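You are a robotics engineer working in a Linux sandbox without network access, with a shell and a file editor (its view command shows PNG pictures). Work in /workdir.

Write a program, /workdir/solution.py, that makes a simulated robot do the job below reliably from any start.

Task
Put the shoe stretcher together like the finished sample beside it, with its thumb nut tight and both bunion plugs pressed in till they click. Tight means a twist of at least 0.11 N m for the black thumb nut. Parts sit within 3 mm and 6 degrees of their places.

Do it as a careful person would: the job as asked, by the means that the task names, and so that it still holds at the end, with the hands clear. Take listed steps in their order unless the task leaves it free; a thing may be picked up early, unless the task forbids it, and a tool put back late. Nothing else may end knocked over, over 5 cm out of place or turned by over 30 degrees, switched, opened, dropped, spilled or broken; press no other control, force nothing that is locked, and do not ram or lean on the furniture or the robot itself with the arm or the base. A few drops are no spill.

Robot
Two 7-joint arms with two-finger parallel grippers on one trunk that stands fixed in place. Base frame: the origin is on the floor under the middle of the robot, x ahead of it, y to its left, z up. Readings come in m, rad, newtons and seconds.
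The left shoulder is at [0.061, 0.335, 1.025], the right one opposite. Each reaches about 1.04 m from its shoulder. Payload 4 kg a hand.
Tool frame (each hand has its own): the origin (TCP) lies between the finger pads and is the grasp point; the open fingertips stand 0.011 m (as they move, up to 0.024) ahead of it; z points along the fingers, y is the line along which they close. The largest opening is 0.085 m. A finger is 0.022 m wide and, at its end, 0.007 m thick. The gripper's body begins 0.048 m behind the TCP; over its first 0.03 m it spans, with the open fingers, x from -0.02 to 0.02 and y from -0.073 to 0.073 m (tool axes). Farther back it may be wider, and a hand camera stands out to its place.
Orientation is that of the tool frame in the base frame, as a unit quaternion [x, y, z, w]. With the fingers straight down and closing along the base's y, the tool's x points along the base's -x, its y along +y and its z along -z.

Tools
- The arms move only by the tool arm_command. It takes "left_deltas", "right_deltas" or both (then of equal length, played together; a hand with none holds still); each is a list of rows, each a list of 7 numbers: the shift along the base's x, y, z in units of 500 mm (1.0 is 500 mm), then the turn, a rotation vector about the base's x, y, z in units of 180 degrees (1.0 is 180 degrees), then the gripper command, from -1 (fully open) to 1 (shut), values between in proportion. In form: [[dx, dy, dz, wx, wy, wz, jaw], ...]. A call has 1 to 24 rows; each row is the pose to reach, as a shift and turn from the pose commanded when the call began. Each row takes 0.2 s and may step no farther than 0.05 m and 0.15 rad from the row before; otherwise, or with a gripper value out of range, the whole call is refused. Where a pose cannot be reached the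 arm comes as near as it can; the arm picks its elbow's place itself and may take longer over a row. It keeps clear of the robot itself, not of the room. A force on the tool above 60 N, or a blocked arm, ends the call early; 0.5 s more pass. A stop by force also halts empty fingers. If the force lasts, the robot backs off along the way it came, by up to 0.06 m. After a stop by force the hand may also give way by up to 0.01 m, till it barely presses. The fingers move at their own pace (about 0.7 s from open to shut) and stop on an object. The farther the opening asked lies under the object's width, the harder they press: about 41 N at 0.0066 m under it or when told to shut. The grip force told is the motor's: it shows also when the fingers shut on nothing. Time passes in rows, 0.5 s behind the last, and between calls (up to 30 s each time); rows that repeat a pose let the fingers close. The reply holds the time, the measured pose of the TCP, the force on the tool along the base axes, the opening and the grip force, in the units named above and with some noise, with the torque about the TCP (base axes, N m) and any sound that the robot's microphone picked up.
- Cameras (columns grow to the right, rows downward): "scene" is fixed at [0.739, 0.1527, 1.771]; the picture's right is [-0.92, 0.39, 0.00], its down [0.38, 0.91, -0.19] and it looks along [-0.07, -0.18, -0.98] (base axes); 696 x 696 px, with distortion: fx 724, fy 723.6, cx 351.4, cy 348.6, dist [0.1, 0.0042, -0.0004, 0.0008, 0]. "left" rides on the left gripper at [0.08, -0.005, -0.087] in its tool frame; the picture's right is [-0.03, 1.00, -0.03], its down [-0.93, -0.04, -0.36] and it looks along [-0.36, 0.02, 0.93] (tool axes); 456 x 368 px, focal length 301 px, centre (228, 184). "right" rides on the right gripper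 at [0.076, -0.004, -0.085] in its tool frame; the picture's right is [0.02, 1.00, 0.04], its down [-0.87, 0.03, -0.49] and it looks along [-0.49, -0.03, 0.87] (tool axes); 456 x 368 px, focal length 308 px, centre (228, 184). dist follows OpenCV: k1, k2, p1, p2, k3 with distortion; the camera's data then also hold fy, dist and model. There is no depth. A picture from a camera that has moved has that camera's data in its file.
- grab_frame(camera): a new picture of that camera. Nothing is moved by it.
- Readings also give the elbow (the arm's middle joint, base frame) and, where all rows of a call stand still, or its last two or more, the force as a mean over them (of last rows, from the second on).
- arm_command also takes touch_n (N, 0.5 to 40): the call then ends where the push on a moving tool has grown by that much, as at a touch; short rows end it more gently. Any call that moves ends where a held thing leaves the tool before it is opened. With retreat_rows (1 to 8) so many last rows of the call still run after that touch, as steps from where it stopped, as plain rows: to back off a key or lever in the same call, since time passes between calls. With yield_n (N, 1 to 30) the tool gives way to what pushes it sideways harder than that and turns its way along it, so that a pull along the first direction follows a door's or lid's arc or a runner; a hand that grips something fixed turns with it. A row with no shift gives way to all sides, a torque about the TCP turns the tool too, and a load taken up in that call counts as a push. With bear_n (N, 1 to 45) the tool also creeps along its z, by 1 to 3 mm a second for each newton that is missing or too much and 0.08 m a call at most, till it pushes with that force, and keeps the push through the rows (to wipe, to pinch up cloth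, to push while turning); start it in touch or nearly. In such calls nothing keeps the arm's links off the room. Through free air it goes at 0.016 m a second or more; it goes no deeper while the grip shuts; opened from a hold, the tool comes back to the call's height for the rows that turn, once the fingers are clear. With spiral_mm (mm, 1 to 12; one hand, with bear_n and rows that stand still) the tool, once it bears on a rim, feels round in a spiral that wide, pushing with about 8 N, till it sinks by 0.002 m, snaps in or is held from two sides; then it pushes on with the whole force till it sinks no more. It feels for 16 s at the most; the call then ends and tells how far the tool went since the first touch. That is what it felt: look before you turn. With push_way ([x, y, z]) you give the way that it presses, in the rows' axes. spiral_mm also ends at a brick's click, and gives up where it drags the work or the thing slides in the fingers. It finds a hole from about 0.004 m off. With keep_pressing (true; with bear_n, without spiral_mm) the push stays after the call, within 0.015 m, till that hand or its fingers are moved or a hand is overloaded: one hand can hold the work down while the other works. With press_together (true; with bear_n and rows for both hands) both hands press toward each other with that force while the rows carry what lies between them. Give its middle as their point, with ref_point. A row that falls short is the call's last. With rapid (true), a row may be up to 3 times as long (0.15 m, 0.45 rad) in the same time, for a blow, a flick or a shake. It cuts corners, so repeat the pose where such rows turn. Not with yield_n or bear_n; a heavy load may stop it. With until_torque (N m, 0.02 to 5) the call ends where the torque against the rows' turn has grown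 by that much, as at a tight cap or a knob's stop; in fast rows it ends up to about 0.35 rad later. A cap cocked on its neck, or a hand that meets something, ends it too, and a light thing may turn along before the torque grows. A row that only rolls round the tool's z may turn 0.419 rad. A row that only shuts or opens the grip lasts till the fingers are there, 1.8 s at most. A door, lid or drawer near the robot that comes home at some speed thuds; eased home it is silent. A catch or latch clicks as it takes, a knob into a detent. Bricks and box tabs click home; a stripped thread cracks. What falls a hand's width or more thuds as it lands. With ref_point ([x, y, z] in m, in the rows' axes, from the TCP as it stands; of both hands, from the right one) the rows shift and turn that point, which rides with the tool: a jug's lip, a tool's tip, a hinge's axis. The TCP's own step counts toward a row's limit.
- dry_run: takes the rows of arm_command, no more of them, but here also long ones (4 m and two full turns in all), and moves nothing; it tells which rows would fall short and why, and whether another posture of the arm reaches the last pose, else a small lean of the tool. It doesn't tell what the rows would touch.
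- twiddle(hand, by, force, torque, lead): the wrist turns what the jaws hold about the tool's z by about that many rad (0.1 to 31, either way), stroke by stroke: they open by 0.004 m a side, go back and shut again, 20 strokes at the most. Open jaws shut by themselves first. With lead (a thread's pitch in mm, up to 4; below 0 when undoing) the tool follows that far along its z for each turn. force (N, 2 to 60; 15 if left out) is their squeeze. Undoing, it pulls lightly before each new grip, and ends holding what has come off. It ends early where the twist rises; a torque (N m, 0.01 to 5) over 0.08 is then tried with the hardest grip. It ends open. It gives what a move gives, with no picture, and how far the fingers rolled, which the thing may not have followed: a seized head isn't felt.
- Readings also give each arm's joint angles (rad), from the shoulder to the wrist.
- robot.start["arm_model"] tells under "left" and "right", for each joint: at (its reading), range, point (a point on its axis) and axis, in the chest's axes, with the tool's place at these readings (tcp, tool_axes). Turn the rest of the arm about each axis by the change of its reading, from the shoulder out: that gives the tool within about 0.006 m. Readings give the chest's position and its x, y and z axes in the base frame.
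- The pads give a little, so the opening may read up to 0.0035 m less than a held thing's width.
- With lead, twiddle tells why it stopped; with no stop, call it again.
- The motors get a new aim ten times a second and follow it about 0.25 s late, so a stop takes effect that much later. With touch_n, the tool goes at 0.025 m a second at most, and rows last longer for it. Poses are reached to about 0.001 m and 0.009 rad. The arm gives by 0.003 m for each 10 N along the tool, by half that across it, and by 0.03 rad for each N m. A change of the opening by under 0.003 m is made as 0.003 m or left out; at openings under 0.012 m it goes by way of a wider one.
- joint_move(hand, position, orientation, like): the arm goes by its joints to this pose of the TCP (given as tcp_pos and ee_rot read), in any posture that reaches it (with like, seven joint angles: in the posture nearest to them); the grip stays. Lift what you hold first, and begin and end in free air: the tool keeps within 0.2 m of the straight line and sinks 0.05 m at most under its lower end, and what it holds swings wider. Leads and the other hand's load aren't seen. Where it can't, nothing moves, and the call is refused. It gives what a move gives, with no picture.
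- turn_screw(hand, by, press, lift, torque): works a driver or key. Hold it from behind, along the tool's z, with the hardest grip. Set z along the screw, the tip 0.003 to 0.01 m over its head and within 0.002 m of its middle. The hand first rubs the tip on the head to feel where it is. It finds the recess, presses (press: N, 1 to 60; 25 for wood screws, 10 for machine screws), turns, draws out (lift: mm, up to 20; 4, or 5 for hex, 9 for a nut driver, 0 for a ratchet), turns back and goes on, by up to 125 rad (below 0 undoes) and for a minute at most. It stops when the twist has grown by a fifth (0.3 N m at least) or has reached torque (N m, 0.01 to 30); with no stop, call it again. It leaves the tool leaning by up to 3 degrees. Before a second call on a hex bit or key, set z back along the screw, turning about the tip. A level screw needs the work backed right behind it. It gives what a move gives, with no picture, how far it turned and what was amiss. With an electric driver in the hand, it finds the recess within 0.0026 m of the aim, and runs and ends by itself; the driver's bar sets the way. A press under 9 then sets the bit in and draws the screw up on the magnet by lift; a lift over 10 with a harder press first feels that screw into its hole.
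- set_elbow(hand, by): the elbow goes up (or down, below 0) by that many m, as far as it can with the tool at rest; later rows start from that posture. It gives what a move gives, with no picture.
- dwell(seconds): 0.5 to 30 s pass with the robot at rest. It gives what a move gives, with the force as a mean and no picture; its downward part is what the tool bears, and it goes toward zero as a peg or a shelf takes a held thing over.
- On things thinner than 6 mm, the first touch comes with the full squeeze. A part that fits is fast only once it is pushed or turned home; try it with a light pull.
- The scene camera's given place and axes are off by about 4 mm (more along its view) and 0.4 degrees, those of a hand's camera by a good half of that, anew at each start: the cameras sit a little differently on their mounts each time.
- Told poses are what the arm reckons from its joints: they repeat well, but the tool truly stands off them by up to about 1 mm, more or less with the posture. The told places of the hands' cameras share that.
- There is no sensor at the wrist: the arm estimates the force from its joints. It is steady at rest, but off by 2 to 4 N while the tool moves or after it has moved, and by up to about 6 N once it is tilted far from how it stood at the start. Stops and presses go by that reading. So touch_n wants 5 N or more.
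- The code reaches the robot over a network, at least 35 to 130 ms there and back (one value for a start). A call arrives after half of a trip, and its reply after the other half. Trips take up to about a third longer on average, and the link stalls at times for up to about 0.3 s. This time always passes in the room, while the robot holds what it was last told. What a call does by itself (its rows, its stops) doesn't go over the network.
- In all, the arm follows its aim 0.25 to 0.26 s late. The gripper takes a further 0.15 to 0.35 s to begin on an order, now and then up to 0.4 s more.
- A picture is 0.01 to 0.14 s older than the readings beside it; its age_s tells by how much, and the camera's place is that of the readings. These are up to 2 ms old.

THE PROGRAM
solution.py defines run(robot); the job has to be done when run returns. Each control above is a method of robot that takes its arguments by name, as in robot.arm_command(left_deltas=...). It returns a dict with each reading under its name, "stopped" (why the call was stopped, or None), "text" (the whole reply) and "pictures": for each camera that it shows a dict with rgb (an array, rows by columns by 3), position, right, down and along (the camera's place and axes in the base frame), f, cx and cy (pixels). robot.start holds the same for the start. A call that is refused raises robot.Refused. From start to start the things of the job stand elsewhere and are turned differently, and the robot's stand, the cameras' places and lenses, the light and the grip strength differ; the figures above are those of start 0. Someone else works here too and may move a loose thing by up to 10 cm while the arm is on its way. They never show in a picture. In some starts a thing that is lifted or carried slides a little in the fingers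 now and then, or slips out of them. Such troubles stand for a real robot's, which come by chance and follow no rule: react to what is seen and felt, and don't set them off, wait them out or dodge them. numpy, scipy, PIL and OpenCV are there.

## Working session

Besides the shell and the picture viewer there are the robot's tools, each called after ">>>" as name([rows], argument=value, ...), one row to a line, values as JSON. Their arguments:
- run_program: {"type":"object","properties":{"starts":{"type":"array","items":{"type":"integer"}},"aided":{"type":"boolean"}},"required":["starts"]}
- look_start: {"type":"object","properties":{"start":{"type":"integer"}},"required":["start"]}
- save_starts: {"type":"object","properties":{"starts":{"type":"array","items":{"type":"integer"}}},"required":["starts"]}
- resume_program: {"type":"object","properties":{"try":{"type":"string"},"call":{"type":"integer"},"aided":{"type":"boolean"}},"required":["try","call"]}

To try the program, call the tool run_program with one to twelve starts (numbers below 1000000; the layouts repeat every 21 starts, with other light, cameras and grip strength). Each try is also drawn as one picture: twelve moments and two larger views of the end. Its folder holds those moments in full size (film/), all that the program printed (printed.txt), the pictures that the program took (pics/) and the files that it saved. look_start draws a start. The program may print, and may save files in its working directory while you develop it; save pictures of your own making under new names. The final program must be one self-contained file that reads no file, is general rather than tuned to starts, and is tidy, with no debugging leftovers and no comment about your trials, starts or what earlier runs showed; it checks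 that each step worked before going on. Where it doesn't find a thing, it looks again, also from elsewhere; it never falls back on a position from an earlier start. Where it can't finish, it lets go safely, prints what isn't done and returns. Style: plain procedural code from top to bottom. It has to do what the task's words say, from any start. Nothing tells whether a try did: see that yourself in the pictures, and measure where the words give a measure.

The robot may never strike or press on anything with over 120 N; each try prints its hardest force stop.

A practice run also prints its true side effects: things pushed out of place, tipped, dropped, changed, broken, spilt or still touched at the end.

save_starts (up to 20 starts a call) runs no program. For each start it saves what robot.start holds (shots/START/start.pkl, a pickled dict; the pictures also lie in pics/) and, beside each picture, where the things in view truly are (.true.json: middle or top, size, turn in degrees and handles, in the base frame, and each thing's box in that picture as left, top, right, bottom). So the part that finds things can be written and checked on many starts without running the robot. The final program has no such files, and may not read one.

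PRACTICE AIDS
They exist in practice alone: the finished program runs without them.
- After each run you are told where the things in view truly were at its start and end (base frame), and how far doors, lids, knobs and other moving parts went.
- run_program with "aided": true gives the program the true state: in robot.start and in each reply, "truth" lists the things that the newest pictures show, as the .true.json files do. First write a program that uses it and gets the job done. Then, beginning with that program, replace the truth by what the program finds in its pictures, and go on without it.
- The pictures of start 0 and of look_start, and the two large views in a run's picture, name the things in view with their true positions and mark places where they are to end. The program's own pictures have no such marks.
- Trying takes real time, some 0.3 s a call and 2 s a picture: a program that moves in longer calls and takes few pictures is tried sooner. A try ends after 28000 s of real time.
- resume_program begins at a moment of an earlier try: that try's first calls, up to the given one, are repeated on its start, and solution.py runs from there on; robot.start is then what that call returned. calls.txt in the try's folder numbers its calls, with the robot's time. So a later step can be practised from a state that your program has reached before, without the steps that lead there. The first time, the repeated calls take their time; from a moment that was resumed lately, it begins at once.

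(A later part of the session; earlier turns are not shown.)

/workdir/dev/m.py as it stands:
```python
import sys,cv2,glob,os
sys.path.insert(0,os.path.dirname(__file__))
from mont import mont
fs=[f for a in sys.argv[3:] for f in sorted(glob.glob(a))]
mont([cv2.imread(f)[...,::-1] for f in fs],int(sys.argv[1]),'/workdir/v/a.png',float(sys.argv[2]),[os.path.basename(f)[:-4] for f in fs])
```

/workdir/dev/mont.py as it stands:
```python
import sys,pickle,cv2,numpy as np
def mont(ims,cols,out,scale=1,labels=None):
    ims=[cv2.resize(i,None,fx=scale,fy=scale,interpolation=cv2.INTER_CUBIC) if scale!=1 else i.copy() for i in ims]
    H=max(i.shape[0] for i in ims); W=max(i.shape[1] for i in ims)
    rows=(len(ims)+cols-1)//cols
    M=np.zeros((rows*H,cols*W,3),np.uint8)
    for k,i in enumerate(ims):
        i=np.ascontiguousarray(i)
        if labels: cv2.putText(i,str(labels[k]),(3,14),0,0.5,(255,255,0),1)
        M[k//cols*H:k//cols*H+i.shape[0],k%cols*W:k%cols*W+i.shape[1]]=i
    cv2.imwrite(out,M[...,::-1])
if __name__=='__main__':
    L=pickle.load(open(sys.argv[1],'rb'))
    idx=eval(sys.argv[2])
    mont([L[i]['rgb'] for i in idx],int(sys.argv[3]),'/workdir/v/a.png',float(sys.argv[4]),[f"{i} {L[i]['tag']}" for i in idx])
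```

```bash
cd /workdir && cat src/60_look.py
```

```text
# ---------------------------------------------------------------- looking at things

ROUGH_HEIGHT = 0.73     # a table's height, as a first guess for the board's
PARKED_JOINTS = [-1.1, 0.8, -1.6, 1.9, 0.7, 1.5, 2.4]
# How well a thing has to show from afar and from close by. Bright steel and the black nut show few of their edges.
LEAST_MERIT = {SAMPLE: 0.38, SPINDLE: 0.35, NUT: 0.45, **dict.fromkeys(TOES, 0.62), **dict.fromkeys(PLUGS, 0.33)}
LEAST_SHARE = {SPINDLE: 0.42, NUT: 0.44, HEEL: 0.56, BRIDGE: 0.56, **dict.fromkeys(TOES, 0.68), **dict.fromkeys(PLUGS, 0.62)}


def park(hand):
    """Takes the hand out of the work and out of the scene camera's way."""
    goal = shift(0.38, 0.45 * SIDE[hand], 0.98) @ DOWN
    if apart(tool(hand), goal) > 0.02:
        try:
            travel(hand, goal) if BOARD in PLACE else move(hand, goal)
        except Trouble:
            play(hand, line_to(hand, shift(z=np.clip(0.95 - tool(hand)[2, 3], 0, 0.2)) @ tool(hand), 0.02))
    if apart(tool(hand), goal) > 0.02 or np.abs(reading(hand, 'joint angles') - PARKED_JOINTS).max() > 1.2:
        call('joint_move', hand=hand, position=goal[:3, 3].tolist(), orientation=[0, 1, 0, 0], like=PARKED_JOINTS)


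def free_way_for(hand):
    park('left' if hand == 'right' else 'right')


def nearer_hand(point):
    """Gives the hand that is nearer to the point, open and with the other one out of its way."""
    hand = min(SIDE, key=lambda hand: norm(point - shoulder(hand)) + 0.15 * norm(point - tool(hand)[:3, 3]))
    free_way_for(hand)
    open_wide(hand)
    return hand


def open_wide(hand):
    if STATE['opening'][hand] < FULL_OPENING:
        now = tool(hand)
        rise = safe_levels(hand, [now], make_relief(), FULL_OPENING)[0] - now[2, 3]
        if rise > 0:
            move(hand, shift(z=rise) @ now, 0.015)
        grip(hand, FULL_OPENING)


def vantage(hand, point, distance, views=()):
    """A pose in which the hand's camera faces the point, from another side than in the views so far."""
    mount = STATE['mount'][hand]
    aim = put(mount, unit([0, -0.15, 1]) * distance)
    poses = np.array([shift(*point) @ turn(z=yaw) @ DOWN @ turn(y=pitch) @ shift(*-aim)
                      for yaw in np.arange(18) * PI / 9 for pitch in (-0.45, -0.1, 0.3, 0.6, 0.9)])
    eyes = (poses @ mount)[:, :3, 3]
    costs = strain(hand, poses) + [0.2 * norm(rotvec(T @ inv(tool(hand)))) for T in poses]
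    costs += 40 * np.maximum(safe_levels(hand, poses, make_relief()) - poses[:, 2, 3], 0)
    for view in views:
        costs += 2 * np.exp(-2 * np.sum((unit(eyes - point) - unit(view['T'][:3, 3] - point)) ** 2, 1))
    if not np.isfinite(costs.min()):
        raise Trouble('the place is out of sight')
    return poses[costs.argmin()]


def views_round(hand, pose, spread):
    """Views from both sides of a pose and, last, from the pose itself or from as near over it as is safe."""
    views = []
    nearer = np.sign(pose[:3, 1] @ (tool(hand) - pose)[:3, 3] + 1e-9)
    for side in (nearer, -nearer, 0):
        if side == 0 or np.isfinite(strain(hand, shift(z=0.02) @ pose @ shift(y=side * spread), 1.04)):
            travel(hand, pose @ shift(y=side * spread))
            views.append(look(hand))
    return views


def scene_view():
    picture = call('grab_frame', camera='scene')['pictures']['scene']
    return make_view(picture, STATE['scene error'] @ told_camera(picture))


def besides(*names):
    """The shapes of what else stands on the board."""
    return shapes_of(set(PLACE) - {BOARD, *names})


def lookalikes(name):
    """The shapes in whose place that thing is not sought. A plug may stand on the holder, a fallen part lie on the spindle."""
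    spared = [name] + [HOLDER] * (name in PLUGS)
    if name not in STATE['tumbled'] or SPINDLE not in PLACE:
        return besides(*spared)
    return besides(SPINDLE, *spared) + [piece for part in STATE['built'] if MATERIALS[part] == MATERIALS[name]
                                        for piece in moved(SHAPE[part], PLACE[SPINDLE] @ seat(part))]


def covered(views, shape):
    return [dict(view, cover=view['cover'] + shape) for view in views]


def in_sight(view, name, T):
    return in_picture(view, project(view, put(T, corners(name)))).mean()


def forget_moved(view):
    """Drops the places at which the view no longer shows the thing."""
    for name in set(PLACE) - {BOARD, *PLUGS}:
        T, share, *_ = fit(covered([view], besides(name)), SHAPE[name], PLACE[name], [3 * MM, 3 * MM, 0, 0, 0, 0.03], (3, 2, 1, 1))
        if in_sight(view, name, T) > 0.6 and (share < 0.45 or apart(T, PLACE[name]) > 8 * MM):
            STATE['last seen'][name] = PLACE.pop(name)


def note_bare_ends(view):
    """Notes each end of the table that shows in one plain colour, and so has nothing on it."""
    for end in (1, -1):
        points = put(PLACE[BOARD], grid(0.05, 0.1, 0.01).reshape(-1, 3) + [0.51 * end, 0.11, -0.012])
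        seen = in_picture(view, project(view, points)) & ~hidden(points, view['T'][:3, 3], view['cover'], MM)
        tint = read_pixels(view['tint'], project(view, points[None]))[0, seen]
        if seen.mean() > 0.75 and np.mean(norm((tint - np.median(tint, 0)) * [1, 1, 0.2], axis=1) < 0.1) > 0.93:
            STATE['bare ends'].add(end)


def note_missing(view):
    """Looks in the view for every thing whose place is not known; first for the sample, whose parts look like the loose ones.

    Gives the doubtful sightings of fallen parts: (merit, name, pose).
    """
    doubtful = []
    for name in MATERIALS:
        if name in PLACE or name in STATE['built'] or name not in (SAMPLE, SPINDLE) and SAMPLE not in PLACE:
            continue
        for merit, T in search(view, name, lookalikes(name)):
            if name in PLACE or any(norm(middle(name, T)[:2] - point[:2]) < 0.015 for point in STATE['not at'].get(name, [])):
                continue
            fallen, near = name in STATE['tumbled'], on_board(middle(name, T)[None], -0.03)
            if merit > (0.5 if may_have_rolled(name) else 0.25 if fallen and near else LEAST_MERIT.get(name, 0.5)):
                PLACE[name] = T
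                STATE['measured'].discard(name)
            elif fallen and name in SEAT and merit > (0.22 if may_have_rolled(name) or not near else 0.1):
                doubtful.append((merit + 0.08 * near, name, T))
    return doubtful


def find(*wanted):
    """Brings the things' places up to date, and searches the table with the hands' cameras for wanted ones."""
    for hand in SIDE:
        park(hand)
    view = scene_view()
    forget_moved(view)
    note_bare_ends(view)
    doubtful = note_missing(view)
    spots = list(put(PLACE[BOARD], [(x, y, 0) for y in (0.07, -0.12) for x in (-0.2, -0.33, 0, 0.17, 0.33)]))
    spots.sort(key=lambda spot: bool(in_picture(view, project(view, spot), 90)))
    spots[:0] = [middle(name, STATE['last seen'][name]) for name in wanted if name not in PLACE and name in STATE['last seen']]
    if any(may_have_rolled(name) for name in wanted):
        spots += list(put(PLACE[BOARD], [(0.47, 0.1, 0), (0.47, -0.1, 0), (-0.47, -0.1, 0), (0.25, 0.19, 0), (0, 0.19, 0)]))
    for spot in spots:
        missing = [name for name in wanted if name not in PLACE]
        if not missing:
            return
        hand = nearer_hand(spot)
        travel(hand, vantage(hand, spot, 0.26 if set(missing) <= set(PLUGS) else 0.36))
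        doubtful += note_missing(look(hand))
    for _, name, T in sorted(doubtful, key=lambda sighting: -sighting[0]):
        if name in wanted:
            PLACE.setdefault(name, T)
    if not set(wanted) <= set(PLACE):
        STATE['not at'].clear()


def measure(views, name, starts):
    """The pose of a thing by close views, the share of its edges that they bear out, and the factor on its size."""
    views, lean = covered(views, besides(name)), 0 if name == SPINDLE else 0.15
    T, share, growth = best_fit(views, SHAPE[name], starts, [5 * MM] * 3 + [lean, lean, 0.15], (8, 5, 3, 2, 1.5, 1, 1),
                                growth=STATE['size doubt'])
    if lean and tilt(T) < 0.05:
        level = pose_change(shift(*middle(name, T)), np.r_[0, 0, 0, between(T[:3, 2], UP), 0]) @ T
        T, share, *_ = fit(views, SHAPE[name], level, [3 * MM] * 3 + [0, 0, 0.05], (1.5, 1, 1))
    return T, share, growth


def turned_in_place(name, T, ways):
    return [shift(*(middle(name, T) - middle(name, way))) @ way for way in turn(z=heading(T)) @ np.array(ways)]


def other_ways(name, T):
    """Poses in which a small thing would take up the same room."""
    return [T] if name in TOES or name == SPINDLE else [T] + turned_in_place(name, T, ways_to_lie(name))


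def nudged(name, T):
    """Poses a little off T, from which a fit may find a better match. A block that has tumbled is also rolled."""
    step = np.r_[[2.5 * MM] * 3, 0, 0, 5 * MM / np.ptp(corners(name), axis=0).max(), 0]
    poses = [pose_change(shift(*middle(name, T)), sign * step * np.eye(7)[axis]) @ T for axis in (0, 1, 2, 5) for sign in (1, -1)]
    return poses + [T @ turn(x=roll) for roll in (0.25, -0.25, 0.5, -0.5, 0.75, -0.75) if name in BLOCKS and tilt(T) > 0.3]


def tumbled_ways(view, name, T):
    """The likeliest poses of a fallen thing that shows in the view about where it would at T."""
    point = on_level(view['T'][:3, 3], middle(name, T), PLACE[BOARD][2, 3] + (0.025 if name in BLOCKS else 0.016))
    starts = turned_in_place(name, shift(*(point - middle(name, T))) @ T, ways_to_tumble(name))
    found = [fit([view], SHAPE[name], start, [0.012] * 3 + [0.3] * 3, (10, 7, 5, 3, 2, 1.5), shift(*point)) for start in starts]
    return [result[0] for result in sorted(found, key=lambda result: -result[3])[:12]]


def inspect(name):
    """Measures a thing, and what lies round it, from close by. Gives the views."""
    point = middle(name, PLACE[name])
    hand, along = nearer_hand(point), put(inv(PLACE[BOARD]), point)[0]
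    if abs(along) > 0.38 and np.sign(along) not in STATE['bare ends']:
        travel(hand, vantage(hand, put(PLACE[BOARD], [0.5 * np.sign(along), 0.1, 0]), 0.42))
        note_bare_ends(look(hand))
    views = views_round(hand, vantage(hand, point, 0.15 + 0.3 * np.ptp(corners(name), axis=0).max()), 0.045)
    T, share, _ = measure(views, name, other_ways(name, PLACE[name]))
    if share < 0.8:
        rough = [pose for _, pose in search(views[-1], name, lookalikes(name)) if norm(middle(name, pose) - point) < 0.13][:2]
        T, share, _ = measure(views, name, [T] + [way for pose in rough for way in other_ways(name, pose)])
        if share < min(LEAST_SHARE[name] + 0.15, 0.75) and name in SEAT:
            rough.append(PLACE[name])
            T, share, _ = measure(views, name, [T] + [way for pose in rough for way in tumbled_ways(views[-1], name, pose)])
    for _ in range(4):
        before = share
        T, share, _ = measure(views, name, other_ways(name, T) + nudged(name, T))
        if share < before + 0.03:
            break
    points = put(T, bulk(name))
    afloat = np.min(points[:, 2] - heights_under(make_relief([name]), 0, points)) > 0.014
    buried = min(hidden(points, view['T'][:3, 3], besides(name), -MM).mean() for view in views) > 0.5
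    if share < LEAST_SHARE[name] or buried or afloat and share < 0.75:
        STATE['last seen'][name] = PLACE.pop(name)
        STATE['not at'].setdefault(name, []).append(point)
        raise Trouble(f'the {name} is not where it seemed to be')
    if name in (BRIDGE, NUT) and tilt(T) > PI / 2:
        T = T @ upside_down(name)
    if name in PLUGS or name == NUT:
        T = shift(*T[:3, 3]) @ turn(z=np.arctan2(T[1, 2], T[0, 2])) @ turn(y=tilt(T))
    PLACE[name] = T
    STATE['measured'].add(name)
    for other in set(PLACE) - {name, SPINDLE, *PLUGS}:
        if other == BOARD or in_sight(views[-1], other, PLACE[other]) > 0.4:
            leeway = [3 * MM, 3 * MM, 0, 0, 0, 0.003] if other == BOARD else [3 * MM, 3 * MM, MM, 0, 0, 0.05]
            T, share, *_ = fit(covered(views, besides(other)), SHAPE[other], PLACE[other], leeway)
            if share > 0.6:
                PLACE[other] = shift(z=(PLACE[other] - T)[2, 3]) @ T
    return views


def size_up():
    """Finds the board and all on it, the cameras' true places, the board's height and the parts' size."""
    STATE.update({'size doubt': 0.025, 'scene error': np.eye(4)})
    PLACE.clear()
    make_shapes(1.0)
    for hand in SIDE:
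        park(hand)
        calibrate(hand)
    PLACE[BOARD] = find_board(scene_view(), ROUGH_HEIGHT)
    find(SPINDLE)
    need(SPINDLE)
    views = inspect(SPINDLE)
    for _ in range(3):
        PLACE[SPINDLE], _, growth = measure(views, SPINDLE, [PLACE[SPINDLE]])
        make_shapes(STATE['size'] * growth)
    STATE['size doubt'] = 0.0
    spindle = PLACE[SPINDLE]
    for hand in SIDE:
        park(hand)
    view = scene_view()
    PLACE.clear()
    PLACE[BOARD] = find_board(view, spindle[2, 3])
    starts = [shift(x, y) @ spindle for x, y in itertools.product((-0.01, 0, 0.01), repeat=2)]
    seen, share, _ = best_fit([view], SHAPE[SPINDLE], starts, [0.01, 0.01, 0, 0, 0, 0.004])
    if share < LEAST_SHARE[SPINDLE]:
        raise Trouble('the spindle has been moved')
    STATE['scene error'] = spindle @ inv(seen)
    PLACE.update({BOARD: STATE['scene error'] @ PLACE[BOARD], SPINDLE: spindle})
    find(SAMPLE)
    need(SAMPLE)
    find(*MATERIALS)


def need(*names):
    for name in names:
        if name not in PLACE:
            STATE['tumbled'].add(name)
            raise Trouble(f'the {name} is nowhere to be seen')


def fit_spindle(views, part, start, leeway):
    """The spindle's pose as it counts for that part. The toe blocks have play on their pins, so a plug goes by its own one."""
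    if part not in PLUGS:
        return fit(views, SHAPE[SPINDLE], start, leeway, (8, 5, 3, 2, 1.5, 1, 1))[:2]
    own = list(TOES)[PLUGS.index(part)]
    rest = [piece for other in STATE['built'] if other != own for piece in moved(SHAPE[other], start @ seat(other))]
    T, share, *_ = fit(covered(views, rest), SHAPE[own], start @ seat(own), leeway, (5, 3, 2, 1.5, 1, 1))
    return T @ inv(seat(own)), share


def sight_spindle(views, part):
    """Brings the spindle's place up to date from close views; a single view does not tell its height.

    The held heel hides too much to tell the heading: that is kept, but for a swing about the heavy toe end.
    """
    views, T, least = covered(views, besides(SPINDLE)), PLACE[SPINDLE], LEAST_SHARE[SPINDLE] - 0.05
    starts = [T] + [T @ shift(x, y) for x, y in itertools.product((-2.5 * MM, 2.5 * MM), repeat=2) if views[1:]]
    if part == HEEL and HELD:
        leeway, least = ([3 * MM, 3 * MM, 1.5 * MM, 0, 0, 0], 0.28) if views[1:] else ([2 * MM, 0.2 * MM, 0, 0, 0, 0.01], 0.15)
        T, share, _ = best_fit(views, SHAPE[SPINDLE], starts, leeway, (8, 5, 3, 2, 1.5, 1, 1), T @ shift(x=0.04))
    elif views[1:]:
        T, share = max((fit_spindle(views, SPINDLE, start, [3 * MM, 3 * MM, 1.5 * MM, 0, 0, 0.03]) for start in starts),
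                       key=lambda found: found[1])
        if part in PLUGS:
            T = fit_spindle(views, part, T, [MM, MM, MM, 0, 0, 0.02])[0]
    else:
        T, share = fit_spindle(views, part, T, [2 * MM, 2 * MM, 0, 0, 0, 0.005])
    if share < least:
        STATE['last seen'][SPINDLE] = PLACE.pop(SPINDLE)
        raise Trouble('the spindle has been moved')
    PLACE[SPINDLE] = T


def views_of_seat(name):
    """Views from three sides of a part that was put on the spindle, each lined up with the rest of the work."""
    set_built([part for part in STATE['built'] if part != name])
    PLACE.setdefault(name, PLACE[SPINDLE] @ seat(name))
    point, views = middle(name, PLACE[name]), []
    hand = nearer_hand(point)
    for _ in range(3):
        travel(hand, vantage(hand, point, 0.135 + 0.4 * np.ptp(corners(name), axis=0).max(), views))
        views.append(look(hand))
    sight_spindle(views, name)
    for view in views:
        seen = fit_spindle(covered([view], besides(SPINDLE)), name, PLACE[SPINDLE], [0.5 * MM] * 3 + [0] * 3)[0]
        view['T'] = PLACE[SPINDLE] @ inv(seen) @ view['T']
    return views


def off_seat(name):
    """Looks at a part that was put on the spindle, and gives its pose as seen from its seat."""
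    views = views_of_seat(name)
    home = PLACE[SPINDLE] @ seat(name)
    shape = SHAPE[name][:1] if name in PLUGS else SHAPE[name]
    yaws = (0, 0.3, -0.3) if name == BRIDGE else (0,)
    starts = [shift(z=z * MM) @ home @ turn(z=yaw) for z in np.linspace(0, MEETS[name], 4) for yaw in yaws]
    PLACE[name], share, _ = best_fit(covered(views, besides(name)), shape, starts, [3 * MM] * 3 + [0.1] * 3)
    if share < LEAST_SHARE[name]:
        askew = turned_in_place(name, shift(z=MEETS[name] * MM) @ home, [T for T in ways_to_tumble(name) if tilt(T) < 1.1])
        PLACE[name], share, _ = measure(views, name, [PLACE[name]] + askew)
    if share < LEAST_SHARE[name] - 0.04:
        STATE['last seen'][name] = PLACE.pop(name)
        STATE['tumbled'].add(name)
        raise Trouble(f'the {name} is not on the spindle')
    return inv(home) @ PLACE[name]


def nut_off_seat():
    error = off_seat(NUT)
    set_built(STATE['built'] + [NUT])
    return error


def bridge_angle():
    """Looks how far the bridge plate stands turned under the nut."""
    views = views_of_seat(BRIDGE)
    starts = [PLACE[SPINDLE] @ seat(BRIDGE) @ turn(z=yaw) for yaw in np.arange(-8, 8) * PI / 16]
    T = best_fit(covered(views, besides(BRIDGE)), SHAPE[BRIDGE], starts, [MM] * 3 + [0.02, 0.02, 0.1])[0]
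    set_built(STATE['built'] + [BRIDGE])
    return heading(inv(PLACE[SPINDLE]) @ T)
```

```bash
cd /workdir && sed -n 686,704p runs/054_start900071/calls.txt | cut -c1-260; cd runs/054_start900071; python3 ../../dev/m.py 3 1.0 o11[2468]_*.jpg o119_*.jpg o120_*.jpg; ls ../../v/a.png v/a.png
```

```text
686 1294.7 s arm_command
687 1296.4 s arm_command
688 1297.5 s dwell
689 1297.5 s grab_frame
690 1298.5 s arm_command
691 1299.5 s arm_command
692 1300.4 s arm_command
693 1301.3 s arm_command
694 1303.5 s arm_command
695 1304.5 s dwell
696 1304.6 s grab_frame
697 1305.8 s arm_command
698 1306.9 s dwell
699 1306.9 s grab_frame
700 1308.6 s arm_command
701 1313.9 s arm_command
702 1315.9 s arm_command
703 1318.5 s arm_command
704 1319.5 s arm_command
../../v/a.pngls: cannot access 'v/a.png': No such file or directory
```

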